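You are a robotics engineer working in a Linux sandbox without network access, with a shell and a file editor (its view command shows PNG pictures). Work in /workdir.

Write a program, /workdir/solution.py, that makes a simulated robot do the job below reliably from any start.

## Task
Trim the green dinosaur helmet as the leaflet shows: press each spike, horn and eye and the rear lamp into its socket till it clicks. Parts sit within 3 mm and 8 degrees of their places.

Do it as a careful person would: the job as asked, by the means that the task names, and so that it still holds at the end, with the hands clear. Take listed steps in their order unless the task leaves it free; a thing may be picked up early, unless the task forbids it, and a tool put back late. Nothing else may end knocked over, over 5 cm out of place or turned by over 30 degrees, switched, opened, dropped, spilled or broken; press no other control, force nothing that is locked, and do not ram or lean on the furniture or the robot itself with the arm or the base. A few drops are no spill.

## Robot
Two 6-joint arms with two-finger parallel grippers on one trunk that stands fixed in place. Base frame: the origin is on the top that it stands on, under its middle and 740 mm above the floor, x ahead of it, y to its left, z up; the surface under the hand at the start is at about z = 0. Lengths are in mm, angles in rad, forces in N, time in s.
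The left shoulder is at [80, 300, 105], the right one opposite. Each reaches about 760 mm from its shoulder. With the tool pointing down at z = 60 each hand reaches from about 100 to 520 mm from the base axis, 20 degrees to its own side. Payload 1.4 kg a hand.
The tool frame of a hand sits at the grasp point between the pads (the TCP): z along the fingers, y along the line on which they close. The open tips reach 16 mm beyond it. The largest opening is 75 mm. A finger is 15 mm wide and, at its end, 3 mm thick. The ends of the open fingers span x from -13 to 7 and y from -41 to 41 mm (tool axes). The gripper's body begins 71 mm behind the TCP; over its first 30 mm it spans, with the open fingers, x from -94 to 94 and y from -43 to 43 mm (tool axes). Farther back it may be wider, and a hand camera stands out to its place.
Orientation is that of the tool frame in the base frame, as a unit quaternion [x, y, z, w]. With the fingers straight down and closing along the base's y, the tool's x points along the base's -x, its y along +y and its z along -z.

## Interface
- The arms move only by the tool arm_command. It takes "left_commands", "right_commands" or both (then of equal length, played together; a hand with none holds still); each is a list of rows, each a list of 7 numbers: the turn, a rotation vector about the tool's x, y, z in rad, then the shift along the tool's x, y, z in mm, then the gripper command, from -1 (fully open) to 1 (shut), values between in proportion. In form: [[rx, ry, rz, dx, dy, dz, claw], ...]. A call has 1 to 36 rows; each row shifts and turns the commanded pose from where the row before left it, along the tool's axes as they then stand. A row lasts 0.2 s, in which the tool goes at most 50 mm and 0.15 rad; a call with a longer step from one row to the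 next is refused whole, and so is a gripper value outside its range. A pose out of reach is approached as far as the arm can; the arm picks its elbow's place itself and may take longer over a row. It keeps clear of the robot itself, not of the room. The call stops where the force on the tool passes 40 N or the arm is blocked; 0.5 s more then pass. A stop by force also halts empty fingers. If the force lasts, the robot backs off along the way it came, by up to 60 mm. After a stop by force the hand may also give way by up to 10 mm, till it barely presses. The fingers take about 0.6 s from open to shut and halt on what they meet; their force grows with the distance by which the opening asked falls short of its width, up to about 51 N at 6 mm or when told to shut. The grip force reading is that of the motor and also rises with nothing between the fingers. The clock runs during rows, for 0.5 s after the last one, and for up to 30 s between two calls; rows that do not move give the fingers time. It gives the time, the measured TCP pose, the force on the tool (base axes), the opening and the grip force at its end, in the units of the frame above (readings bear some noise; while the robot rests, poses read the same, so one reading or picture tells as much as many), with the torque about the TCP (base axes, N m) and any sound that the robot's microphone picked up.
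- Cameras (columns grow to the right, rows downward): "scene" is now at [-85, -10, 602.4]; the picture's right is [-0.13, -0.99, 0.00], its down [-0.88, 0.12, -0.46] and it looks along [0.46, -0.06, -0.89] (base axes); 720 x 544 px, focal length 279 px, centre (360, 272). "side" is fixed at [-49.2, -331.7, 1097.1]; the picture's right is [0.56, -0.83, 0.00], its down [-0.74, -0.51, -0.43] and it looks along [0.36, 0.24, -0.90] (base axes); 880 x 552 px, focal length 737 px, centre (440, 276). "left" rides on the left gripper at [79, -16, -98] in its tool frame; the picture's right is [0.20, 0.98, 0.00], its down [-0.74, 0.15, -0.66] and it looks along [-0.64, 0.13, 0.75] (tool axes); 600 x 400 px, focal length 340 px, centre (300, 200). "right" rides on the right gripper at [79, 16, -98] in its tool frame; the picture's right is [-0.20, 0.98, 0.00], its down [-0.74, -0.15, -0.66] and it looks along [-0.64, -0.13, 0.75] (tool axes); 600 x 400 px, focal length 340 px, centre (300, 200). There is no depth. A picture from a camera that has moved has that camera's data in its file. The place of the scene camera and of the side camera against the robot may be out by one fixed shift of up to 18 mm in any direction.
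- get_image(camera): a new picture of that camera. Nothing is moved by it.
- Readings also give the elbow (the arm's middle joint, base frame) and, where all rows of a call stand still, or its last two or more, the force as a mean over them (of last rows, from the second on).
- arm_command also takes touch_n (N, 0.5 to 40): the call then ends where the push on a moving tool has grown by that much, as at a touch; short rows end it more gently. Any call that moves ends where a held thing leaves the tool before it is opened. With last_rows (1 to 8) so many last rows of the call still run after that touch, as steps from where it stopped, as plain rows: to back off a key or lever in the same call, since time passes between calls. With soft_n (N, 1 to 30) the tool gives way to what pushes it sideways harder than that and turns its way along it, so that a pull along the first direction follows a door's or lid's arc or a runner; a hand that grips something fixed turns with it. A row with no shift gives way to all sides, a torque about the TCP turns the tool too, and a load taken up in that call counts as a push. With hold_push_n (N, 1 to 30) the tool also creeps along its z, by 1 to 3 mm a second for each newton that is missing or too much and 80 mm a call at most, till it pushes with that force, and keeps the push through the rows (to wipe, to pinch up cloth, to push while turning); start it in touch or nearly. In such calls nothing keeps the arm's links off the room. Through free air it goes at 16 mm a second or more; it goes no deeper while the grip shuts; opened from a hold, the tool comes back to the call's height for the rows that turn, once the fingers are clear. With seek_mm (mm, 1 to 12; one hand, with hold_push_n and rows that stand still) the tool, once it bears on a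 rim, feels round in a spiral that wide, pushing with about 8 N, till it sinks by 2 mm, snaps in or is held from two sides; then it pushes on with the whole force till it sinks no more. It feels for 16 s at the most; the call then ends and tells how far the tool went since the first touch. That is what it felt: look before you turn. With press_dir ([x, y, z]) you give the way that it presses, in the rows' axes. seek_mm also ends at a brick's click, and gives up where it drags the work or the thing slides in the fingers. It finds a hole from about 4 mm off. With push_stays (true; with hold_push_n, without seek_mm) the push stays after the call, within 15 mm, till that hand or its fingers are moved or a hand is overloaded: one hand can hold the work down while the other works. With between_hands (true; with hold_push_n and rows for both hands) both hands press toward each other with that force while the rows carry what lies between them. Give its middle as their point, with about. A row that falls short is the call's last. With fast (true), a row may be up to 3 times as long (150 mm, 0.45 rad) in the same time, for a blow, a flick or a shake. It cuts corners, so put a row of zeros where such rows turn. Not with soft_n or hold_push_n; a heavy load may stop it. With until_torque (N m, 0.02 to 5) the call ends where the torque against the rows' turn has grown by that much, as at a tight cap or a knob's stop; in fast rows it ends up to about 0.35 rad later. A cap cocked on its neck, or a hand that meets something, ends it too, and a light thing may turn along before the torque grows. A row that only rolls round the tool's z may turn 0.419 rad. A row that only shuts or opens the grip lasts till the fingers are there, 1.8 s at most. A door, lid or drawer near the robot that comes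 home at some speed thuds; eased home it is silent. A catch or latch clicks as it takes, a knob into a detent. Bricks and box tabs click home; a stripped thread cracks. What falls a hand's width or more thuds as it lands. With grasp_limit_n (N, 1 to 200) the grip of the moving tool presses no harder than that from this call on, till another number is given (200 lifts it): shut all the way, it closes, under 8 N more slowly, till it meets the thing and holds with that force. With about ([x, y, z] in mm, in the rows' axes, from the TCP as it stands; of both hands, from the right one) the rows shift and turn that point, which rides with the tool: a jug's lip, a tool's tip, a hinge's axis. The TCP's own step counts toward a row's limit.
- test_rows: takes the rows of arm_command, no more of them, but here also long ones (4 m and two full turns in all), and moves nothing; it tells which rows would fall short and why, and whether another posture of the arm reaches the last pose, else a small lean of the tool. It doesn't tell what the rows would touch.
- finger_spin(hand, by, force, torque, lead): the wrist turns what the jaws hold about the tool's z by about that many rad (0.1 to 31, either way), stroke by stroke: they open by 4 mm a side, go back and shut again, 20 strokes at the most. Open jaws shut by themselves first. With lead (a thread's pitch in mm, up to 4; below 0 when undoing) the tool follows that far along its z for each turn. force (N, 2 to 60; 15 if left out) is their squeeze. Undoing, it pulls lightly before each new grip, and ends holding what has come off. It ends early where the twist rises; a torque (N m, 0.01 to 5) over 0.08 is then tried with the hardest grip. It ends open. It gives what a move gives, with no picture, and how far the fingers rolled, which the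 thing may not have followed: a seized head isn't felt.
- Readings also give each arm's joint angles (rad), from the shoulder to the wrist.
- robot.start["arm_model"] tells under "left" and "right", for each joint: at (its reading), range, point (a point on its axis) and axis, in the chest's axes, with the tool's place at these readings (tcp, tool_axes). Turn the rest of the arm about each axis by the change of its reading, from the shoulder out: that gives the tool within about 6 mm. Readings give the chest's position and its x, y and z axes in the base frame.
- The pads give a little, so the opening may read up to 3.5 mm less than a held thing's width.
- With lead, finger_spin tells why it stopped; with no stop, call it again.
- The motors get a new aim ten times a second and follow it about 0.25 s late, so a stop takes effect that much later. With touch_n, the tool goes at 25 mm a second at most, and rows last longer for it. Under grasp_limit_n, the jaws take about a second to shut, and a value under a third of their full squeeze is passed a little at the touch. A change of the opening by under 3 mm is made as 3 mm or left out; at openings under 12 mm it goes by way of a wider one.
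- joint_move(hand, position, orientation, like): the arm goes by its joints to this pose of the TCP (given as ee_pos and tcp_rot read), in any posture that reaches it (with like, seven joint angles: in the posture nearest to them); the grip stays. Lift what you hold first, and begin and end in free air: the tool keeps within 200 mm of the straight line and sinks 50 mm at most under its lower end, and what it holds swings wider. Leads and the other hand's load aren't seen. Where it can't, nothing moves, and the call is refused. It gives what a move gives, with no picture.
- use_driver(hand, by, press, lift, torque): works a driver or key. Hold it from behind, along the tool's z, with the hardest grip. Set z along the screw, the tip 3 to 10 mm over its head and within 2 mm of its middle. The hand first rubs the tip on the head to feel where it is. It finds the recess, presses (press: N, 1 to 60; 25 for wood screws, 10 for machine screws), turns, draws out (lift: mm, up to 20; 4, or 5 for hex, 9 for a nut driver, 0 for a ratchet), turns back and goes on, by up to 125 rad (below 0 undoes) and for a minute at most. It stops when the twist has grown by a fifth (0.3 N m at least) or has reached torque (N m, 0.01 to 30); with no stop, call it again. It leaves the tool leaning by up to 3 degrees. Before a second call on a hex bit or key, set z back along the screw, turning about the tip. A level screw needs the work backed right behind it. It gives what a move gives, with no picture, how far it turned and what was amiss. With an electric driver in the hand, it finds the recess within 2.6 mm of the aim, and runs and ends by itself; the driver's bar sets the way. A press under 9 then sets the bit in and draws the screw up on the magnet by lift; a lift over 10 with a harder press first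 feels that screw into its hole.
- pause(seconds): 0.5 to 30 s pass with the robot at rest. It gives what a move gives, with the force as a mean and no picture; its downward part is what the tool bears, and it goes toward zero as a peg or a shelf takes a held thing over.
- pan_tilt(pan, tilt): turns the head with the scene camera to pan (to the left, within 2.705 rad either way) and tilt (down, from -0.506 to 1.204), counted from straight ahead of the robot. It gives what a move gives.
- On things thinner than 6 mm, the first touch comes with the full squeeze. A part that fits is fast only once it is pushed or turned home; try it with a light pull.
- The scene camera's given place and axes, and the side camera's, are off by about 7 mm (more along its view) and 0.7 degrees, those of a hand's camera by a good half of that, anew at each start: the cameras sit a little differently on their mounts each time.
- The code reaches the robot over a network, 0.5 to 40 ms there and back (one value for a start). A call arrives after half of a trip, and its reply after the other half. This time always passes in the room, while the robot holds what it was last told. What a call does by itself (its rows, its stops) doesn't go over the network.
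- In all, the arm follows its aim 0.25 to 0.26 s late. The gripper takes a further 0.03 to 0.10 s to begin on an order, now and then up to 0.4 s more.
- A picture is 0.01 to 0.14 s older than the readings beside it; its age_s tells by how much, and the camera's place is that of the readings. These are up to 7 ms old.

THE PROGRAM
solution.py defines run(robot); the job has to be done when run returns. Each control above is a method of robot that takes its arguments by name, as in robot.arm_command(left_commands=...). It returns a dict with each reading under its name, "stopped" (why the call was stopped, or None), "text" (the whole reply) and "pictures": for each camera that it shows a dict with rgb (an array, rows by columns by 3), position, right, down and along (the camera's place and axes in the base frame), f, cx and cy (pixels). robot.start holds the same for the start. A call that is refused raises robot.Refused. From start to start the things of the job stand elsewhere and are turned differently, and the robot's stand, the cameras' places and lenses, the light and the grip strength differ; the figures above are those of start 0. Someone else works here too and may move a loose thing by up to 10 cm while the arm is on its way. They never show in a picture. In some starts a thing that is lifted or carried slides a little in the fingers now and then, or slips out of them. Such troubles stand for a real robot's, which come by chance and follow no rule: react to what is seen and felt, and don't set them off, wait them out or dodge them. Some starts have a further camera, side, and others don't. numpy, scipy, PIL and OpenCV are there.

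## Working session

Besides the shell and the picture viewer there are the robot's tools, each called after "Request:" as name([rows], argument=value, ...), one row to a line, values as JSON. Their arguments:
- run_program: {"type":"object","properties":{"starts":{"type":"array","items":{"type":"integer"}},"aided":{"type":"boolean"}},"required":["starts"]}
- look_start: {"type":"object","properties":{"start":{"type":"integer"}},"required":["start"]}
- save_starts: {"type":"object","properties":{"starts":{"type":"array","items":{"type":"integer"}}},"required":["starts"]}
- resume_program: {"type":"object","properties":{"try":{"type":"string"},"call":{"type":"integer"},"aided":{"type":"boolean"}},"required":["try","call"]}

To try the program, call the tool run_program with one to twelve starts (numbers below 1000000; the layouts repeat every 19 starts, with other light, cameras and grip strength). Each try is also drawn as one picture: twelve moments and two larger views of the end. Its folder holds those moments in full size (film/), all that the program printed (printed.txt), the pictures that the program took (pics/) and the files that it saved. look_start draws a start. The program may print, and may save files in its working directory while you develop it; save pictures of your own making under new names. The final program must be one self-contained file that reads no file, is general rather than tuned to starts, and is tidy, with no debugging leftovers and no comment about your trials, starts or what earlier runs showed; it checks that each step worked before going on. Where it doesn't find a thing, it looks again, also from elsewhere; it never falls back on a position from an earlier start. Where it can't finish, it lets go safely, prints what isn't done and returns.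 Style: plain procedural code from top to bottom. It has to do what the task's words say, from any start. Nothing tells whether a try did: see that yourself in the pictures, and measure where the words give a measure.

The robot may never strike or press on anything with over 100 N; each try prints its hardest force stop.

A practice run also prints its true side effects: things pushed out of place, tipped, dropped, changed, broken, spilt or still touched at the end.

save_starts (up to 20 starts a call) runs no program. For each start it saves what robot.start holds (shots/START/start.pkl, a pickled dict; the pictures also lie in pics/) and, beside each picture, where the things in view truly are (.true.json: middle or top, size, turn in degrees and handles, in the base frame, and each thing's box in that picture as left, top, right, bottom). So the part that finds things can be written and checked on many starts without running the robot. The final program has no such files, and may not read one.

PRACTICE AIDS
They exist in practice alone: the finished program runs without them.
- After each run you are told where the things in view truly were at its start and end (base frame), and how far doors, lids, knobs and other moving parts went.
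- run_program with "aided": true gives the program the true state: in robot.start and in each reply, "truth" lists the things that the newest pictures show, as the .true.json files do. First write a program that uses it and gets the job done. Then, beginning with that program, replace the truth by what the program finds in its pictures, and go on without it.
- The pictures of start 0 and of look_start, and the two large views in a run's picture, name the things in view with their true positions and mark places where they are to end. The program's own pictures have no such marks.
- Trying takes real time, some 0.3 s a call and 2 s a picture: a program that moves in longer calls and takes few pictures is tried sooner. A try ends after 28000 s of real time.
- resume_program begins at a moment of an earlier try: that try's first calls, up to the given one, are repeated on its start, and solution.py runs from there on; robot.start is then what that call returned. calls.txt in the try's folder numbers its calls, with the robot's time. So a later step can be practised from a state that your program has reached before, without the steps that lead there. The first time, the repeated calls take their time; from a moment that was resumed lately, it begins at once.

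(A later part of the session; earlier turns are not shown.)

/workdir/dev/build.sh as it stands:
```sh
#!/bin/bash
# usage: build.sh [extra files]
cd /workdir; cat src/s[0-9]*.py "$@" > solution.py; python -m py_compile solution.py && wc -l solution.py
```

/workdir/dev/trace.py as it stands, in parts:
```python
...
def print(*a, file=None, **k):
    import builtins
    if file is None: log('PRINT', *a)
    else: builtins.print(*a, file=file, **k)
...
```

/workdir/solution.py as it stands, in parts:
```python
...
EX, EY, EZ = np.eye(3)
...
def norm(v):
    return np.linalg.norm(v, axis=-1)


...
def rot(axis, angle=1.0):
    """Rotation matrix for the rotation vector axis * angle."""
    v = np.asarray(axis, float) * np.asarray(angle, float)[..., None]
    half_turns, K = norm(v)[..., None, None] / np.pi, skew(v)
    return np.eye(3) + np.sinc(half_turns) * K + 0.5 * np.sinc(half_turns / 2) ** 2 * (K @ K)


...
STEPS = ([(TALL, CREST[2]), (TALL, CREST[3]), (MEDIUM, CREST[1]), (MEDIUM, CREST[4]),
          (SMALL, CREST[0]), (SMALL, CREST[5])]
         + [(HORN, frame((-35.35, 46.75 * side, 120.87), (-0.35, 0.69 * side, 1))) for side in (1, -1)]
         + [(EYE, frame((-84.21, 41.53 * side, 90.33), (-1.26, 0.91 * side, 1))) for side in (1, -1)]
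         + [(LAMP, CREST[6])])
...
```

View /workdir/v/a.jpg

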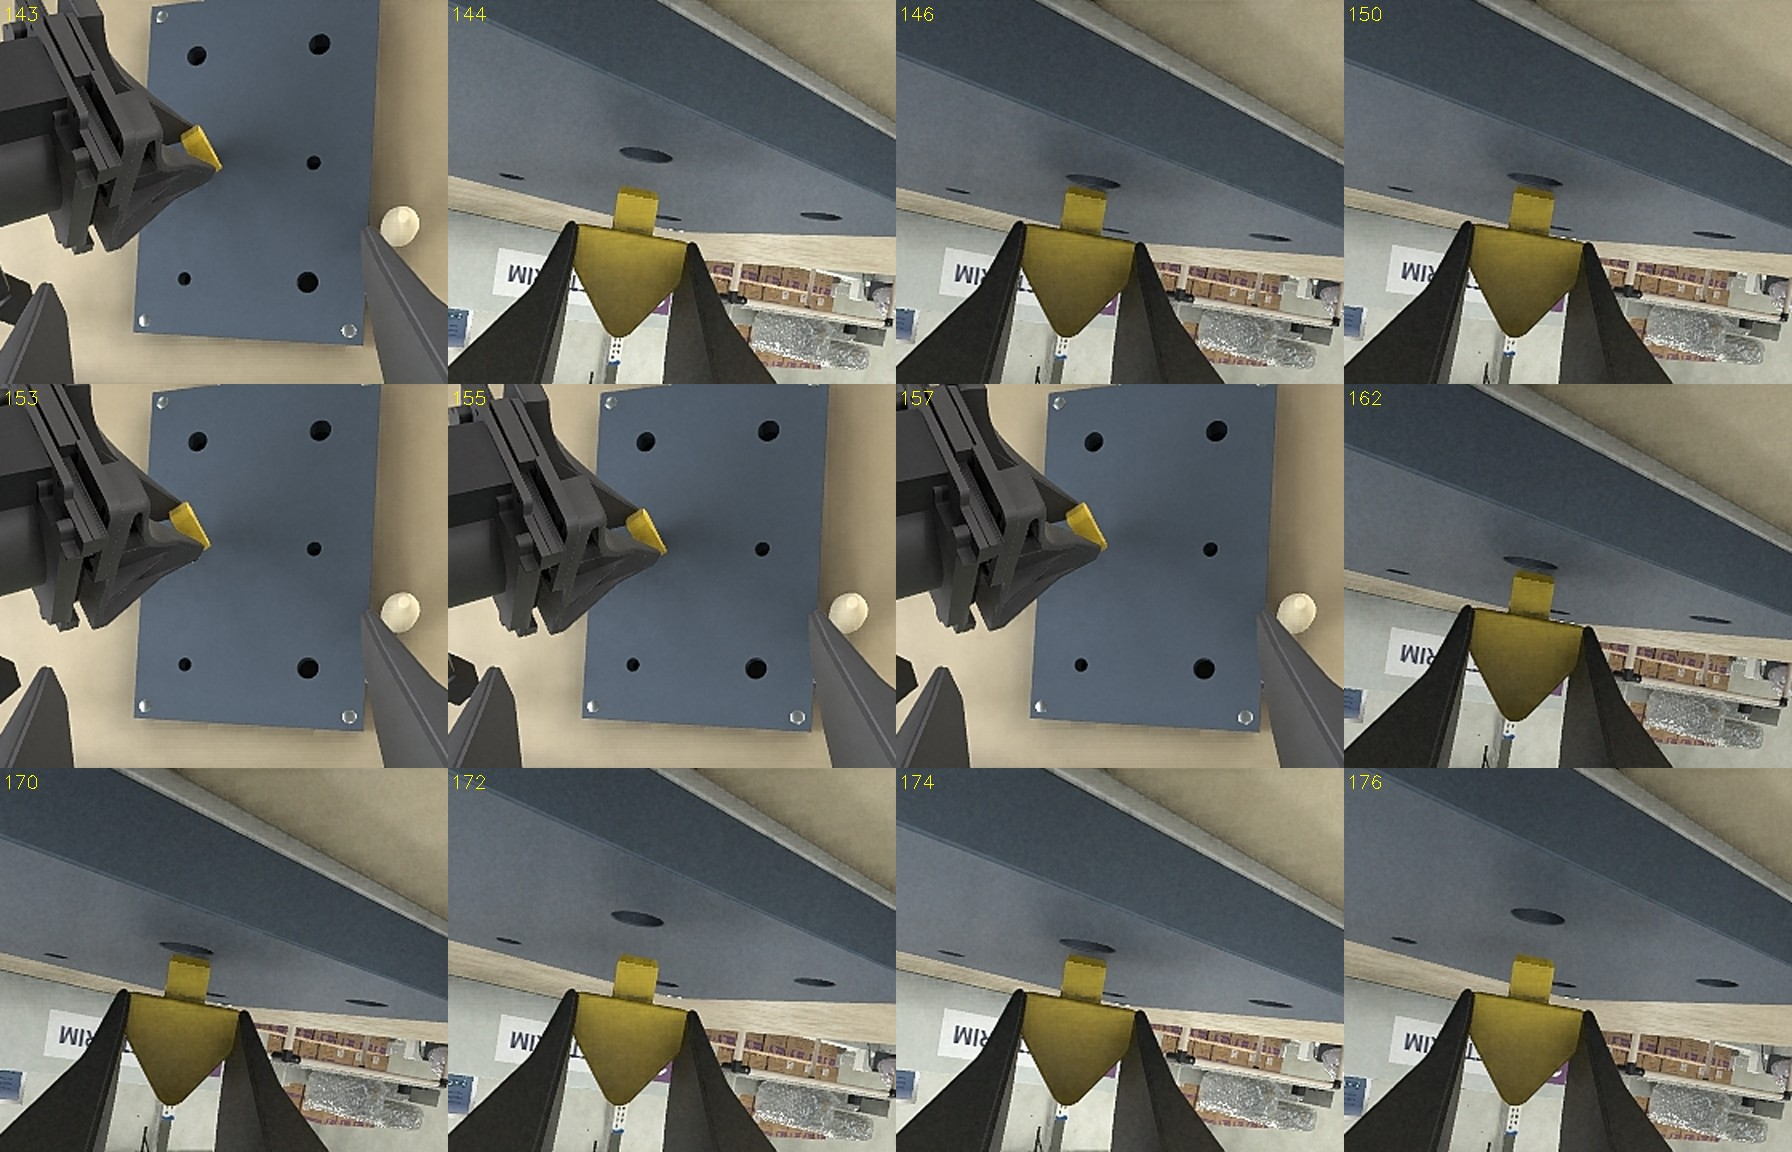

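```bash
cd /workdir; dev/build.sh; python dev/undef.py solution.py | grep -v "shadows\|{None}"; diff good_v9.py solution.py | grep '^[<>]' | cut -c1-140; head -24 solution.py; grep -n "open(\|pickle\|import " solution.py; rm -rf src_v10; cp -r src src_v10; cp solution.py good_v10.py
```

```text
2403 solution.py
undefined set()
unused {'run'}
long []
< def check_reach(cell, arm, path):
> def would_follow(cell, arm, path):
<         return
>         return True
<         raise Setback(f'the {arm.name} arm would fall short')
>         return False
>     return True
> def leave(cell, arm, balls, obstacles):
>     """Draw the hand back along arm.way_up or, where the robot's own body hems it in, on the freest slant."""
>     T = tool_pose(arm)
>     path = way_out(arm, T, arm.way_up, balls, obstacles)
>     if own_gap(arm, true_joints(arm)) < 0:
>         slants = [way_out(arm, T, way, balls, obstacles) for way in AROUND[AROUND[:, 2] >= 0]]
>         slants.sort(key=lambda slant: -own_gap(arm, slant[-1]))
>         path = next((slant for slant in slants if would_follow(cell, arm, slant)), path)
>     if len(path) > 1:
>         follow(cell, arm, path, np.clip(1.3 * arm_clearance(arm, path, balls, obstacles), 9.0, 30.0))
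> 
> 
<     leaving = way_out(arm, tool_pose(arm), arm.way_up, balls, obstacles)
<     if len(leaving) > 1:
<         follow(cell, arm, leaving, np.clip(1.3 * arm_clearance(arm, leaving, balls, obstacles), 9.0, 30.0))
>     leave(cell, arm, balls, obstacles)
<     check_reach(cell, arm, np.r_[path, [reachable(arm, shifted(goal, -onward * up))]])
>     if not would_follow(cell, arm, np.r_[path, [reachable(arm, shifted(goal, -onward * up))]]):
>         raise Setback(f'the {arm.name} arm would fall short')
<     """The free large holes of the trays, with the part turned in several ways."""
>     """The free large holes of the trays, with the part turned in several ways; after setbacks the choice is varied."""
<     return [new_station(part.kind, tray.T @ pose(rot(EZ, yaw), hole), tray, toll=2.0)
<             for tray in cell.trays for hole in tray.holes for yaw in yaws
<             if norm(others - apply(tray.T, hole)).min() > 35]
>     holes = [(tray, hole, 2.0 + cell.random.uniform(0, 0.7 * min(cell.setbacks, 3)))
>              for tray in cell.trays for hole in tray.holes if norm(others - apply(tray.T, hole)).min() > 35]
>     return [new_station(part.kind, tray.T @ pose(rot(EZ, yaw), hole), tray, toll=toll)
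>             for tray, hole, toll in holes for yaw in yaws]
> PART_SPOTS = grid(np.arange(-20, 730, 26), np.arange(-780, 610, 26), (0,))
<             if (place > TABLE_SPOTS[0] - 40)[:2].all() and (place < TABLE_SPOTS[-1] + 40)[:2].all():
>             if (place > PART_SPOTS[0] - 40)[:2].all() and (place < PART_SPOTS[-1] + 40)[:2].all():
<     spots = TABLE_SPOTS[::3] + 24 * EZ
>     spots = PART_SPOTS + 24 * EZ
<     unseen = (clearance(spots[:, None], 0.0, cell.fixtures) > 2) * np.clip((640 - reach) / 100, 0, 1)
>     unseen = (clearance(spots[:, None], 0.0, cell.fixtures) > 2) * np.interp(reach, (540, 620, 720), (1, 0.3, 0))
<     """Make sure of a part's attitude from two close views; if it isn't there, it is lost."""
<     target, turn = middle_of(part), cell.random.uniform(0, 2 * np.pi)
<     views = [look_at(cell, target, rot(EZ, turn) @ direction, 205.0) for direction in ((0.25, 0, 1), (-0.6, 0.6, 1))]
>     """Make sure of a part's attitude from two close views; if it isn't there or is never in sight, it is lost."""
>     target, turn = middle_of(part), rot(EZ, cell.random.uniform(0, 2 * np.pi))
>     try:
>         views = [look_at(cell, target, turn @ direction, 205.0) for direction in ((0.25, 0, 1), (-0.6, 0.6, 1))]
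>     except Setback:
>         part.misses += 1
>         if part.misses % 4 == 0:
>             lose(part)
>         raise
>     """Make sure that the part is under the hand; one that is found there time and again may show less clearly."""
>     least_score -= 0.04 * np.clip(part.misses - 1, 0, 3)
<     depth_doubt = 0.7 if see_peg(cell, arm, holder, watched) else 2.2
>     depth_doubt = 0.7 if see_peg(cell, arm, holder, watched) and arm.failures < 2 else 2.2
> def mislaid_parts(cell):
>     """Lost parts that have not been looked for yet."""
>     return [part for part in lost_parts(cell) if part.last_place is not None]
> 
> 
<     lost = [part for part in lost_parts(cell) if part.last_place is not None or part.kind is kind]
>     lost = mislaid_parts(cell) + [part for part in lost_parts(cell) if part.kind is kind]
> def make_room(cell, part):
>     """Push a part that can't be gripped as it lies or, every other time, take away a neighbour that hems it in."""
>     part.checked = False
>     others = [other for other in loose_parts(cell) if other is not part and other.T is not None]
>     gaps = [norm(middle_of(other) - middle_of(part)) for other in others]
>     if part.misses % 2 == 0 and min(gaps, default=np.inf) < 70:
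>         part = others[np.argmin(gaps)]
>         inspect(cell, part)
>         plan = plan_transfer(cell, part, open_sockets(cell, part.kind)[0])
>         if plan is not None:
>             pick(cell, plan)
>             return
>     shove(cell, part)
> 
> 
<             shove(cell, part)
>             make_room(cell, part)
< def free_hands(cell, patience):
<     """After a setback: give up a part that is home, gone from the hand, held askew or has failed too often."""
> def free_hands(cell, wanted=None):
>     """Give up a part that is home, gone from the hand, not the wanted one, held askew or has failed too often."""
<         elif not holds_well(arm) or arm.failures >= (patience if arm.sees_held else min(patience, 1)):
>         elif part is not wanted or not holds_well(arm) or arm.failures >= (3 if arm.sees_held else 1):
<             free_hands(cell, patience=3)
>             free_hands(cell, part)
<             if part is None or part.socket is not None or part.T is None:
>             if part is None or part.socket is not None or part.T is None or mislaid_parts(cell):
<             free_hands(cell, patience=0)
>             free_hands(cell)
"""Trim the dinosaur helmet: find every part, bring it into a grip that suits its socket and press it home.

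Lengths are in mm and angles in rad. A pose is a 4 x 4 matrix; most helpers also take stacks of them.
"""
import itertools
import re
from types import SimpleNamespace as Record

import cv2
import numpy as np
from scipy.linalg import block_diag
from scipy.sparse.csgraph import shortest_path
from scipy.spatial import ConvexHull
from scipy.spatial.transform import Rotation


class Setback(Exception):
    """A step did not work; the caller looks again and tries anew."""


# A fit or a pose that can't be computed raises a ValueError, which is dealt with like any other setback.
SETBACKS = (Setback, ValueError)


5:import itertools
6:import re
7:from types import SimpleNamespace as Record
9:import cv2
10:import numpy as np
11:from scipy.linalg import block_diag
12:from scipy.sparse.csgraph import shortest_path
13:from scipy.spatial import ConvexHull
14:from scipy.spatial.transform import Rotation
```

Request:
run_program(starts=[212,213,214,215,216,217,218,219,220,221])

```text
start 212: the program ran to its end; ended at 2124 s after 1151 calls; force stops 0; side effects: none; picture: runs/037_start212/film.png
truly, at the start (base frame, mm): small spike middle [221.0, 59.0, 6.0], turned -177.0 degrees; medium spike middle [150.0, -227.0, 6.0], turned 62.0 degrees; tall spike middle [358.0, 30.0, 33.0], turned -90.0 degrees; tall spike middle [283.0, -510.0, 33.0], turned -90.0 degrees; medium spike middle [179.0, 13.0, 6.0], turned 81.0 degrees; small spike middle [365.0, -313.0, 6.0], turned -168.0 degrees; dinosaur horn middle [536.0, 80.0, 25.0], turned 178.0 degrees; dinosaur horn middle [161.0, -473.0, 25.0], turned 123.0 degrees; dinosaur eye middle [90.0, -53.0, 16.0], turned 40.0 degrees; dinosaur eye middle [282.0, -315.0, 16.0], turned -45.0 degrees;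 rear lamp middle [394.0, -32.0, 15.0], turned -162.0 degrees; dinosaur helmet middle [320.0, -170.0, 78.0], turned -90.0 degrees; leaflet middle [553.0, -517.0, 133.0], turned -105.0 degrees
truly, at the end (base frame, mm): small spike middle [231.0, -170.0, 116.0], turned 91.0 degrees; medium spike middle [359.0, -170.0, 147.0], turned -90.0 degrees; tall spike middle [289.0, -170.0, 154.0], turned -90.0 degrees; tall spike middle [325.0, -170.0, 157.0], turned -90.0 degrees; medium spike middle [257.0, -170.0, 138.0], turned -90.0 degrees; small spike middle [389.0, -170.0, 130.0], turned -90.0 degrees; dinosaur horn middle [279.0, -115.0, 133.0], turned -135.0 degrees; dinosaur horn middle [279.0, -225.0, 133.0], turned -115.0 degrees; dinosaur eye middle [230.0, -214.0, 93.0], turned 65.0 degrees; dinosaur eye middle [231.0, -126.0, 93.0], turned 40.0 degrees; rear lamp middle [415.0, -170.0, 103.0], turned -90.0 degrees; leaflet middle [553.0, -517.0, 133.0], turned -105.0 degrees
Trying again: the fingers do not get down beside the medium spike
Trying again: the medium spike is not where it was
Trying again: the medium spike is not where it was
Trying again: the fingers do not get down beside the medium spike
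Trying again: the fingers do not get down beside the medium spike
Trying again: the fingers do not get down beside the medium spike
Trying again: the lamp is not where it was
Trying again: the lamp is not where it was
All parts have clicked into their sockets.

start 213: the program ran to its end; ended at 1757 s after 1040 calls; force stops 0; side effects: none; picture: runs/037_start213/film.png
truly, at the start (base frame, mm): small spike middle [203.0, -53.0, 6.0], turned 105.0 degrees; medium spike middle [287.0, -315.0, 6.0], turned 43.0 degrees; tall spike middle [408.0, 30.0, 33.0], turned -90.0 degrees; tall spike middle [333.0, -510.0, 33.0], turned -90.0 degrees; medium spike middle [129.0, 52.0, 6.0], turned -168.0 degrees; small spike middle [475.0, -449.0, 6.0], turned 126.0 degrees; dinosaur horn middle [345.0, 283.0, 25.0], turned 128.0 degrees; dinosaur horn middle [166.0, -306.0, 25.0], turned 168.0 degrees; dinosaur eye middle [275.0, 240.0, 16.0], turned 138.0 degrees; dinosaur eye middle [508.0, -537.0, 14.0], turned 93.0 degrees; rear lamp middle [590.0, -16.0, 15.0], turned 159.0 degrees; dinosaur helmet middle [370.0, -170.0, 78.0], turned -90.0 degrees; leaflet middle [614.0, -547.0, 133.0], turned -90.0 degrees
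truly, at the end (base frame, mm): small spike middle [439.0, -174.0, 130.0], turned -91.0 degrees; medium spike middle [307.0, -169.0, 138.0], turned -92.0 degrees; tall spike middle [339.0, -170.0, 154.0], turned -92.0 degrees; tall spike middle [375.0, -172.0, 157.0], turned -92.0 degrees; medium spike middle [409.0, -173.0, 147.0], turned -91.0 degrees; small spike middle [281.0, -169.0, 116.0], turned 89.0 degrees; dinosaur horn middle [330.0, -115.0, 133.0], turned -3.0 degrees; dinosaur horn middle [327.0, -225.0, 133.0], turned -23.0 degrees; dinosaur eye middle [279.0, -213.0, 93.0], turned -55.0 degrees; dinosaur eye middle [281.0, -124.0, 93.0], turned 122.0 degrees; rear lamp middle [464.0, -174.0, 103.0], turned 89.0 degrees; leaflet middle [614.0, -547.0, 133.0], turned -90.0 degrees
All parts have clicked into their sockets.

start 214: the program ran to its end; ended at 1864 s after 1036 calls; force stops 0; side effects: none; picture: runs/037_start214/film.png
truly, at the start (base frame, mm): small spike middle [310.0, 223.0, 6.0], turned -3.0 degrees; medium spike middle [211.0, -497.0, 6.0], turned 103.0 degrees; tall spike middle [408.0, 30.0, 33.0], turned -90.0 degrees; tall spike middle [333.0, -510.0, 33.0], turned -90.0 degrees; medium spike middle [229.0, -23.0, 6.0], turned 34.0 degrees; small spike middle [320.0, -562.0, 6.0], turned 164.0 degrees; dinosaur horn middle [561.0, 71.0, 25.0], turned 164.0 degrees; dinosaur horn middle [287.0, -422.0, 25.0], turned -169.0 degrees; dinosaur eye middle [210.0, 182.0, 16.0], turned -12.0 degrees; dinosaur eye middle [354.0, -303.0, 16.0], turned -92.0 degrees; rear lamp middle [595.0, 173.0, 15.0], turned -23.0 degrees; dinosaur helmet middle [370.0, -170.0, 78.0], turned -90.0 degrees; leaflet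 middle [639.0, -413.0, 133.0], turned -94.0 degrees
truly, at the end (base frame, mm): small spike middle [440.0, -169.0, 130.0], turned -89.0 degrees; medium spike middle [308.0, -171.0, 138.0], turned -89.0 degrees; tall spike middle [340.0, -171.0, 154.0], turned -90.0 degrees; tall spike middle [376.0, -170.0, 157.0], turned -89.0 degrees; medium spike middle [410.0, -170.0, 147.0], turned -90.0 degrees; small spike middle [282.0, -172.0, 116.0], turned 91.0 degrees; dinosaur horn middle [329.0, -116.0, 133.0], turned -135.0 degrees; dinosaur horn middle [331.0, -226.0, 133.0], turned -133.0 degrees; dinosaur eye middle [282.0, -216.0, 93.0], turned 94.0 degrees; dinosaur eye middle [280.0, -127.0, 93.0], turned -140.0 degrees; rear lamp middle [465.0, -169.0, 103.0], turned -89.0 degrees; leaflet middle [639.0, -413.0, 133.0], turned -94.0 degrees
Trying again: the right arm was stopped: stopped in row 12 (right hand): the held thing left the tool; the commanded pose is now the measured one
Trying again: the fingers do not get down beside the horn
Trying again: the fingers do not get down beside the eye
All parts have clicked into their sockets.

start 215: the program ran to its end; ended at 1873 s after 1036 calls; force stops 0; side effects: none; picture: runs/037_start215/film.png
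truly, at the start (base frame, mm): small spike middle [171.0, 222.0, 6.0], turned -138.0 degrees; medium spike middle [140.0, -591.0, 6.0], turned 118.0 degrees; tall spike middle [308.0, 30.0, 33.0], turned -90.0 degrees; tall spike middle [233.0, -510.0, 33.0], turned -90.0 degrees; medium spike middle [126.0, 142.0, 6.0], turned -62.0 degrees; small spike middle [280.0, -313.0, 6.0], turned 71.0 degrees; dinosaur horn middle [286.0, -23.0, 25.0], turned -135.0 degrees; dinosaur eye middle [274.0, 220.0, 16.0], turned -158.0 degrees; dinosaur eye middle [74.0, -496.0, 16.0], turned 17.0 degrees; rear lamp middle [381.0, 159.0, 11.0], turned -104.0 degrees; dinosaur helmet middle [270.0, -170.0, 78.0], turned -90.0 degrees; leaflet middle [530.0, -474.0, 133.0], turned -95.0 degrees
truly, at the end (base frame, mm): small spike middle [339.0, -174.0, 130.0], turned -93.0 degrees; medium spike middle [207.0, -168.0, 138.0], turned 87.0 degrees; tall spike middle [275.0, -171.0, 157.0], turned -93.0 degrees; tall spike middle [239.0, -170.0, 154.0], turned -93.0 degrees; medium spike middle [309.0, -173.0, 147.0], turned -93.0 degrees; small spike middle [181.0, -167.0, 116.0], turned 87.0 degrees; dinosaur horn middle [231.0, -114.0, 133.0], turned -110.0 degrees; dinosaur horn middle [226.0, -224.0, 133.0], turned 154.0 degrees; dinosaur eye middle [178.0, -211.0, 93.0], turned 114.0 degrees; dinosaur eye middle [182.0, -122.0, 93.0], turned 150.0 degrees; rear lamp middle [364.0, -176.0, 103.0], turned -93.0 degrees; leaflet middle [530.0, -474.0, 133.0], turned -95.0 degrees
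While pressing: the left arm was stopped: stopped in row 6 (left hand): the arm was blocked; the commanded pose is now the measured one
All parts have clicked into their sockets.

start 216: the program ran to its end; ended at 1935 s after 1078 calls; force stops 0; side effects: none; picture: runs/037_start216/film.png
truly, at the start (base frame, mm): small spike middle [129.0, 0.0, 6.0], turned -161.0 degrees; medium spike middle [460.0, -429.0, 6.0], turned 137.0 degrees; tall spike middle [408.0, -20.0, 33.0], turned -90.0 degrees; tall spike middle [333.0, -560.0, 33.0], turned -90.0 degrees; medium spike middle [409.0, -80.0, 6.0], turned -27.0 degrees; small spike middle [267.0, -362.0, 6.0], turned 54.0 degrees; dinosaur horn middle [477.0, 101.0, 25.0], turned -99.0 degrees; dinosaur horn middle [387.0, -650.0, 9.0], turned -177.0 degrees; dinosaur eye middle [533.0, 78.0, 16.0], turned -135.0 degrees; dinosaur eye middle [272.0, -621.0, 16.0], turned -54.0 degrees; rear lamp middle [318.0, 223.0, 15.0], turned 44.0 degrees; dinosaur helmet middle [370.0, -219.0, 78.0], turned -90.0 degrees; leaflet middle [610.0, -576.0, 133.0], turned -91.0 degrees
truly, at the end (base frame, mm): small spike middle [281.0, -218.0, 116.0], turned 88.0 degrees; medium spike middle [307.0, -219.0, 138.0], turned -92.0 degrees; tall spike middle [375.0, -222.0, 157.0], turned -93.0 degrees; tall spike middle [339.0, -220.0, 154.0], turned -92.0 degrees; medium spike middle [409.0, -223.0, 147.0], turned -92.0 degrees; small spike middle [439.0, -224.0, 130.0], turned -92.0 degrees; dinosaur horn middle [331.0, -165.0, 133.0], turned 151.0 degrees; dinosaur horn middle [327.0, -275.0, 133.0], turned -55.0 degrees; dinosaur eye middle [282.0, -174.0, 93.0], turned 73.0 degrees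; dinosaur eye middle [279.0, -263.0, 93.0], turned 94.0 degrees; rear lamp middle [464.0, -225.0, 103.0], turned -92.0 degrees; leaflet middle [610.0, -576.0, 133.0], turned -91.0 degrees; dinosaur helmet middle [369.0, -221.0, 78.0], turned -92.0 degrees
Trying again: the right arm was stopped: stopped in row 6 (right hand): the held thing left the tool; the commanded pose is now the measured one
Trying again: the horn is not where it was
While pressing: the left arm was stopped: stopped in row 6 (left hand): the arm was blocked; the commanded pose is now the measured one
All parts have clicked into their sockets.

start 217: the program ran to its end; ended at 2829 s after 1462 calls; force stops 0; side effects: none; picture: runs/037_start217/film.png
truly, at the start (base frame, mm): small spike middle [143.0, 234.0, 6.0], turned 130.0 degrees; medium spike middle [371.0, -369.0, 6.0], turned -105.0 degrees; tall spike middle [308.0, 80.0, 33.0], turned -90.0 degrees; tall spike middle [233.0, -460.0, 33.0], turned -90.0 degrees; medium spike middle [104.0, 16.0, 6.0], turned 119.0 degrees; small spike middle [289.0, -264.0, 6.0], turned 70.0 degrees; dinosaur horn middle [303.0, 330.0, 25.0], turned 123.0 degrees; dinosaur horn middle [168.0, -320.0, 9.0], turned 45.0 degrees; dinosaur eye middle [23.0, 106.0, 16.0], turned -146.0 degrees; dinosaur eye middle [188.0, -519.0, 16.0], turned 125.0 degrees; rear lamp middle [282.0, 23.0, 19.0], turned -101.0 degrees; leaflet middle [540.0, -415.0, 133.0], turned -99.0 degrees; dinosaur helmet middle [270.0, -120.0, 78.0], turned -90.0 degrees
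truly, at the end (base frame, mm): small spike middle [183.0, -124.0, 116.0], turned 92.0 degrees; medium spike middle [209.0, -123.0, 138.0], turned 92.0 degrees; tall spike middle [241.0, -122.0, 154.0], turned -87.0 degrees; tall spike middle [276.0, -121.0, 157.0], turned 92.0 degrees; medium spike middle [311.0, -119.0, 147.0], turned 92.0 degrees; small spike middle [340.0, -118.0, 130.0], turned 92.0 degrees; dinosaur horn middle [229.0, -67.0, 133.0], turned -165.0 degrees; dinosaur horn middle [232.0, -177.0, 133.0], turned -123.0 degrees; dinosaur eye middle [183.0, -168.0, 93.0], turned -156.0 degrees; dinosaur eye middle [180.0, -80.0, 93.0], turned -132.0 degrees; rear lamp middle [366.0, -117.0, 103.0], turned -88.0 degrees; leaflet middle [540.0, -415.0, 133.0], turned -99.0 degrees
Trying again: the right arm was stopped: stopped in row 7 (right hand): the held thing left the tool; the commanded pose is now the measured one
Looking for another view: something holds the left arm back
Trying again: the right arm was stopped: stopped in row 23 (right hand): the held thing left the tool; the commanded pose is now the measured one
Trying again: no way to grip or to push the medium spike
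Trying again: the left arm was stopped: stopped in row 8 (left hand): the held thing left the tool; the commanded pose is now the measured one
Trying again: the right arm was stopped: stopped in row 25 (right hand): the held thing left the tool; the commanded pose is now the measured one
While pressing: the left arm was stopped: stopped in row 6 (left hand): the arm was blocked; the commanded pose is now the measured one
All parts have clicked into their sockets.

start 218: the program ran to its end; ended at 2092 s after 1349 calls; force stops 0; side effects: none; picture: runs/037_start218/film.png
truly, at the start (base frame, mm): small spike middle [204.0, 94.0, 6.0], turned -111.0 degrees; medium spike middle [298.0, -561.0, 6.0], turned -110.0 degrees; tall spike middle [408.0, 80.0, 33.0], turned -90.0 degrees; tall spike middle [333.0, -460.0, 33.0], turned -90.0 degrees; medium spike middle [236.0, 167.0, 6.0], turned -54.0 degrees; small spike middle [319.0, -260.0, 6.0], turned 95.0 degrees; dinosaur horn middle [362.0, 325.0, 25.0], turned 54.0 degrees; dinosaur horn middle [185.0, -202.0, 10.0], turned 34.0 degrees; dinosaur eye middle [290.0, 300.0, 16.0], turned -63.0 degrees; dinosaur eye middle [472.0, -335.0, 16.0], turned -24.0 degrees; rear lamp middle [521.0, 217.0, 15.0], turned -113.0 degrees; dinosaur helmet middle [370.0, -120.0, 78.0], turned -90.0 degrees; leaflet middle [609.0, -469.0, 133.0], turned -88.0 degrees
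truly, at the end (base frame, mm): small spike middle [438.0, -121.0, 130.0], turned -90.0 degrees; medium spike middle [307.0, -120.0, 138.0], turned 89.0 degrees; tall spike middle [374.0, -120.0, 157.0], turned -90.0 degrees; tall spike middle [339.0, -120.0, 154.0], turned -90.0 degrees; medium spike middle [409.0, -120.0, 147.0], turned -91.0 degrees; small spike middle [281.0, -120.0, 116.0], turned 90.0 degrees; dinosaur horn middle [329.0, -65.0, 133.0], turned -89.0 degrees; dinosaur horn middle [328.0, -175.0, 133.0], turned -49.0 degrees; dinosaur eye middle [280.0, -75.0, 93.0], turned -95.0 degrees; dinosaur eye middle [280.0, -164.0, 93.0], turned 118.0 degrees; rear lamp middle [464.0, -121.0, 103.0], turned 90.0 degrees; leaflet middle [609.0, -469.0, 133.0], turned -88.0 degrees
Looking for another view: the right arm would fall short
Trying again: the peg did not find its hole
Trying again: the right arm was stopped: stopped in row 6 (right hand): the held thing left the tool; the commanded pose is now the measured one
Trying again: the fingers do not get down beside the small spike
Trying again: the left arm fell short
All parts have clicked into their sockets.

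start 219: the program ran to its end; ended at 2251 s after 1365 calls; force stops 0; side effects: none; picture: runs/037_start219/film.png
truly, at the start (base frame, mm): small spike middle [373.0, 191.0, 6.0], turned -41.0 degrees; tall spike middle [408.0, -20.0, 33.0], turned -90.0 degrees; tall spike middle [333.0, -560.0, 33.0], turned -90.0 degrees; medium spike middle [246.0, 153.0, 6.0], turned 33.0 degrees; small spike middle [344.0, -359.0, 6.0], turned 169.0 degrees; dinosaur horn middle [433.0, 172.0, 25.0], turned 27.0 degrees; dinosaur horn middle [199.0, -541.0, 25.0], turned -168.0 degrees; dinosaur eye middle [459.0, -8.0, 16.0], turned -28.0 degrees; dinosaur eye middle [146.0, -279.0, 16.0], turned 39.0 degrees; rear lamp middle [165.0, 193.0, 15.0], turned 59.0 degrees; dinosaur helmet middle [370.0, -220.0, 78.0], turned -90.0 degrees; leaflet middle [639.0, -467.0, 133.0], turned -101.0 degrees
truly, at the end (base frame, mm): small spike middle [440.0, -222.0, 130.0], turned -92.0 degrees; medium spike middle [410.0, -221.0, 147.0], turned -92.0 degrees; tall spike middle [376.0, -220.0, 157.0], turned -92.0 degrees; tall spike middle [340.0, -219.0, 154.0], turned -92.0 degrees; medium spike middle [308.0, -218.0, 138.0], turned -91.0 degrees; small spike middle [282.0, -218.0, 116.0], turned -91.0 degrees; dinosaur horn middle [332.0, -164.0, 133.0], turned -99.0 degrees; dinosaur horn middle [329.0, -274.0, 133.0], turned -175.0 degrees; dinosaur eye middle [280.0, -262.0, 93.0], turned -141.0 degrees; dinosaur eye middle [283.0, -173.0, 93.0], turned 43.0 degrees; rear lamp middle [466.0, -223.0, 103.0], turned -92.0 degrees; leaflet middle [639.0, -467.0, 133.0], turned -101.0 degrees; dinosaur helmet middle [370.0, -220.0, 78.0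], turned -92.0 degrees
Trying again: the fingers do not get down beside the lamp
While pressing: the left arm was stopped: stopped in row 3 (left hand): the arm was blocked; the commanded pose is now the measured one
Trying again: a pose is out of reach
All parts have clicked into their sockets.

start 220: the program ran to its end; ended at 2344 s after 1362 calls; force stops 0; side effects: none; picture: runs/037_start220/film.png
truly, at the start (base frame, mm): small spike middle [180.0, 35.0, 6.0], turned -38.0 degrees; medium spike middle [406.0, -313.0, 6.0], turned -144.0 degrees; tall spike middle [358.0, 30.0, 33.0], turned -90.0 degrees; tall spike middle [283.0, -510.0, 33.0], turned -90.0 degrees; medium spike middle [450.0, 113.0, 6.0], turned 100.0 degrees; small spike middle [348.0, -614.0, 6.0], turned -165.0 degrees; dinosaur horn middle [319.0, -22.0, 25.0], turned 122.0 degrees; dinosaur horn middle [141.0, -286.0, 25.0], turned -152.0 degrees; dinosaur eye middle [219.0, 230.0, 16.0], turned -64.0 degrees; dinosaur eye middle [222.0, -593.0, 16.0], turned 54.0 degrees; rear lamp middle [256.0, -30.0, 11.0], turned -2.0 degrees; dinosaur helmet middle [320.0, -170.0, 78.0], turned -90.0 degrees; leaflet middle [593.0, -465.0, 133.0], turned -96.0 degrees
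truly, at the end (base frame, mm): small spike middle [231.0, -170.0, 116.0], turned 90.0 degrees; medium spike middle [359.0, -171.0, 147.0], turned -91.0 degrees; tall spike middle [289.0, -170.0, 154.0], turned -90.0 degrees; tall spike middle [325.0, -170.0, 157.0], turned -91.0 degrees; medium spike middle [257.0, -170.0, 138.0], turned -91.0 degrees; small spike middle [389.0, -171.0, 130.0], turned -91.0 degrees; dinosaur horn middle [279.0, -115.0, 133.0], turned -173.0 degrees; dinosaur horn middle [278.0, -225.0, 133.0], turned -166.0 degrees; dinosaur eye middle [230.0, -125.0, 93.0], turned -55.0 degrees; dinosaur eye middle [230.0, -214.0, 93.0], turned -108.0 degrees; rear lamp middle [414.0, -171.0, 103.0], turned -90.0 degrees; leaflet middle [593.0, -465.0, 133.0], turned -96.0 degrees
Trying again: the fingers do not get down beside the tall spike
Trying again: the horn is not where it was
Trying again: the right arm would fall short
Trying again: the peg did not find its hole
All parts have clicked into their sockets.

start 221: the program ran to its end; ended at 1967 s after 1235 calls; force stops 0; side effects: none; picture: runs/037_start221/film.png
truly, at the start (base frame, mm): small spike middle [409.0, 21.0, 6.0], turned -15.0 degrees; medium spike middle [458.0, -317.0, 6.0], turned -88.0 degrees; tall spike middle [408.0, 80.0, 33.0], turned -90.0 degrees; tall spike middle [333.0, -460.0, 33.0], turned -90.0 degrees; medium spike middle [354.0, 304.0, 6.0], turned -4.0 degrees; small spike middle [477.0, -484.0, 6.0], turned -116.0 degrees; dinosaur horn middle [504.0, 169.0, 9.0], turned -90.0 degrees; dinosaur horn middle [183.0, -404.0, 25.0], turned 20.0 degrees; dinosaur eye middle [454.0, 276.0, 13.0], turned -35.0 degrees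; dinosaur eye middle [484.0, -381.0, 16.0], turned 55.0 degrees; rear lamp middle [271.0, 80.0, 15.0], turned -135.0 degrees; leaflet middle [649.0, -293.0, 133.0], turned -99.0 degrees; dinosaur helmet middle [370.0, -120.0, 78.0], turned -90.0 degrees
truly, at the end (base frame, mm): small spike middle [439.0, -122.0, 130.0], turned -90.0 degrees; medium spike middle [308.0, -120.0, 138.0], turned 90.0 degrees; tall spike middle [375.0, -121.0, 157.0], turned -91.0 degrees; tall spike middle [340.0, -121.0, 154.0], turned -91.0 degrees; medium spike middle [410.0, -122.0, 147.0], turned -92.0 degrees; small spike middle [282.0, -120.0, 116.0], turned -91.0 degrees; dinosaur horn middle [330.0, -65.0, 133.0], turned -53.0 degrees; dinosaur horn middle [328.0, -176.0, 133.0], turned 145.0 degrees; dinosaur eye middle [281.0, -75.0, 93.0], turned -162.0 degrees; dinosaur eye middle [280.0, -164.0, 93.0], turned -39.0 degrees; rear lamp middle [465.0, -123.0, 103.0], turned 89.0 degrees
Trying again: the peg did not find its hole
All parts have clicked into their sockets.
```

```bash
cd /workdir; cmp solution.py runs/037_start221/solution.py && cmp solution.py good_v10.py && echo same; cat > dev/chk.py <<'EOF'
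import numpy as np, cv2, glob
# order: small front, medium, tall, tall, medium, small rear, horn L, horn R, eye L, eye R, lamp
E={212:[(231,-170,116),(257,-170,138),(289,-170,154),(325,-170,157),(359,-170,147),(389,-170,130),(279,-115,133),(279,-225,133),(231,-126,93),(230,-214,93),(415,-170,103)],
213:[(281,-169,116),(307,-169,138),(339,-170,154),(375,-172,157),(409,-173,147),(439,-174,130),(330,-115,133),(327,-225,133),(281,-124,93),(279,-213,93),(464,-174,103)],
214:[(282,-172,116),(308,-171,138),(340,-171,154),(376,-170,157),(410,-170,147),(440,-169,130),(329,-116,133),(331,-226,133),(280,-127,93),(282,-216,93),(465,-169,103)],
215:[(181,-167,116),(207,-168,138),(239,-170,154),(275,-171,157),(309,-173,147),(339,-174,130),(231,-114,133),(226,-224,133),(182,-122,93),(178,-211,93),(364,-176,103)],
216:[(281,-218,116),(307,-219,138),(339,-220,154),(375,-222,157),(409,-223,147),(439,-224,130),(331,-165,133),(327,-275,133),(282,-174,93),(279,-263,93),(464,-225,103)],
217:[(183,-124,116),(209,-123,138),(241,-122,154),(276,-121,157),(311,-119,147),(340,-118,130),(229,-67,133),(232,-177,133),(180,-80,93),(183,-168,93),(366,-117,103)],
218:[(281,-120,116),(307,-120,138),(339,-120,154),(374,-120,157),(409,-120,147),(438,-121,130),(329,-65,133),(328,-175,133),(280,-75,93),(280,-164,93),(464,-121,103)],
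219:[(282,-218,116),(308,-218,138),(340,-219,154),(376,-220,157),(410,-221,147),(440,-222,130),(332,-164,133),(329,-274,133),(283,-173,93),(280,-262,93),(466,-223,103)],
220:[(231,-170,116),(257,-170,138),(289,-170,154),(325,-170,157),(359,-171,147),(389,-171,130),(279,-115,133),(278,-225,133),(230,-125,93),(230,-214,93),(414,-171,103)],
221:[(282,-120,116),(308,-120,138),(340,-121,154),(375,-121,157),(410,-122,147),(439,-122,130),(330,-65,133),(328,-176,133),(281,-75,93),(280,-164,93),(465,-123,103)]}
exec(open('/workdir/solution.py').read())
order=np.argsort([T[0,3] for _,T in STEPS])
ref=np.array(E[212],float); ref[:,:2]-=ref[:,:2].mean(0)
for s,P in E.items():
    P=np.array(P,float); P[:,:2]-=P[:,:2].mean(0)
    a=np.angle(((P[:,0]+1j*P[:,1])*np.conj(ref[:,0]+1j*ref[:,1])).sum())
    print(s,'turn',round(np.degrees(a),1),'worst mm',round(np.linalg.norm(P-ref@rot(EZ,a).T,axis=1).max(),1))
print(sorted(glob.glob('/workdir/runs/037_start221/film/*')), cv2.imread('/workdir/runs/037_start221/film.png').shape)
EOF
python dev/chk.py
```

```text
same
212 turn 0.0 worst mm 0.0
213 turn -1.7 worst mm 1.3
214 turn 1.0 worst mm 1.3
215 turn -2.7 worst mm 1.2
216 turn -2.0 worst mm 1.0
217 turn 2.1 worst mm 0.9
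218 turn -0.3 worst mm 1.1
219 turn -1.6 worst mm 0.7
220 turn -0.4 worst mm 1.3
221 turn -0.9 worst mm 1.3
['/workdir/runs/037_start221/film/00_0s.png', '/workdir/runs/037_start221/film/01_51s.png', '/workdir/runs/037_start221/film/02_92s.png', '/workdir/runs/037_start221/film/03_186s.png', '/workdir/runs/037_start221/film/04_268s.png', '/workdir/runs/037_start221/film/05_460s.png', '/workdir/runs/037_start221/film/06_636s.png', '/workdir/runs/037_start221/film/07_954s.png', '/workdir/runs/037_start221/film/08_1116s.png', '/workdir/runs/037_start221/film/09_1376s.png', '/workdir/runs/037_start221/film/10_1613s.png', '/workdir/runs/037_start221/film/11_1967s.png'] (1000, 1280, 3)
```

View /workdir/runs/037_start221/film.png

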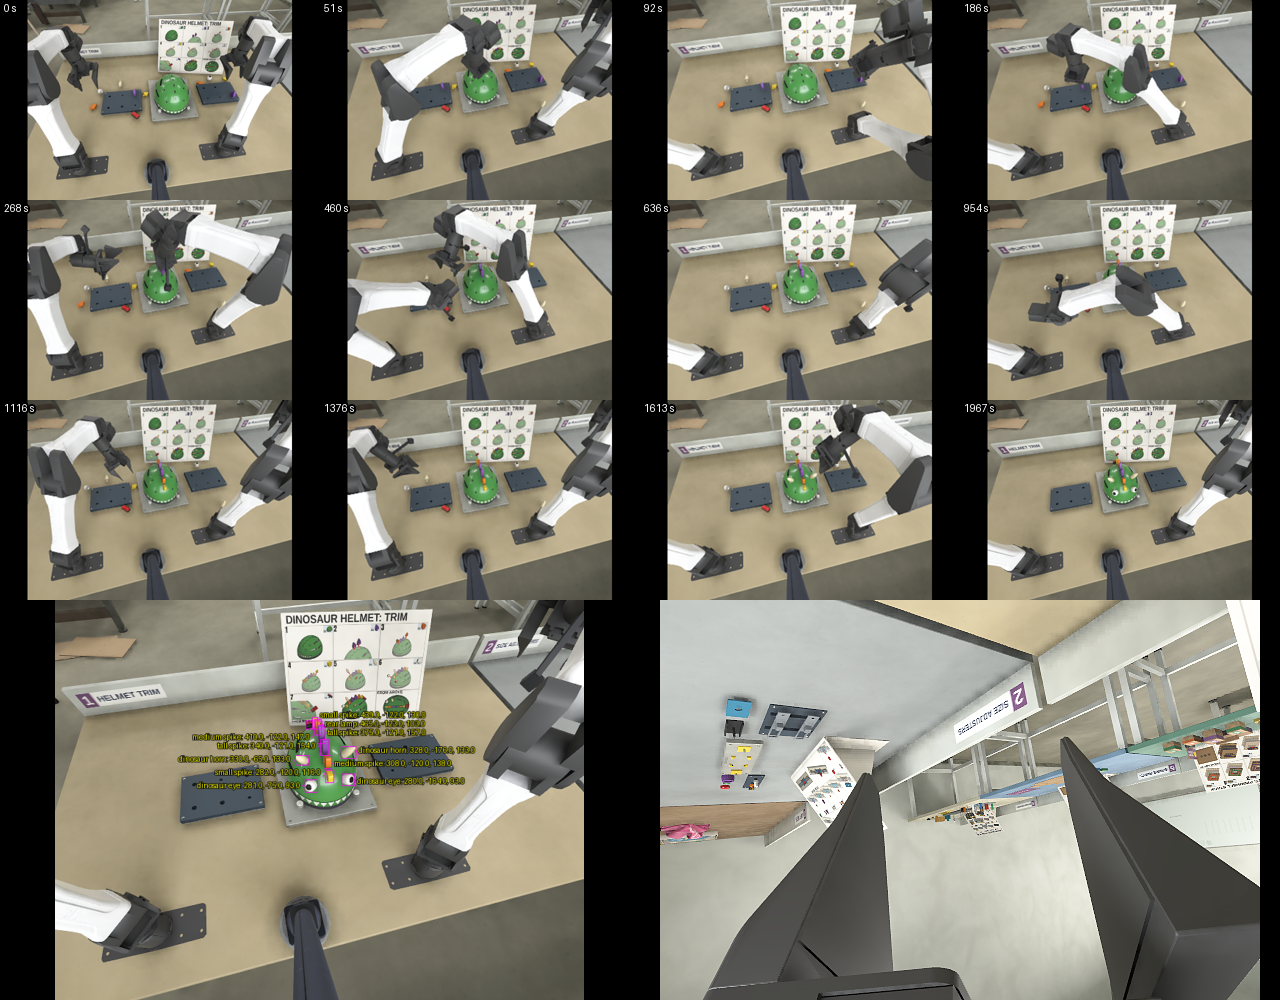

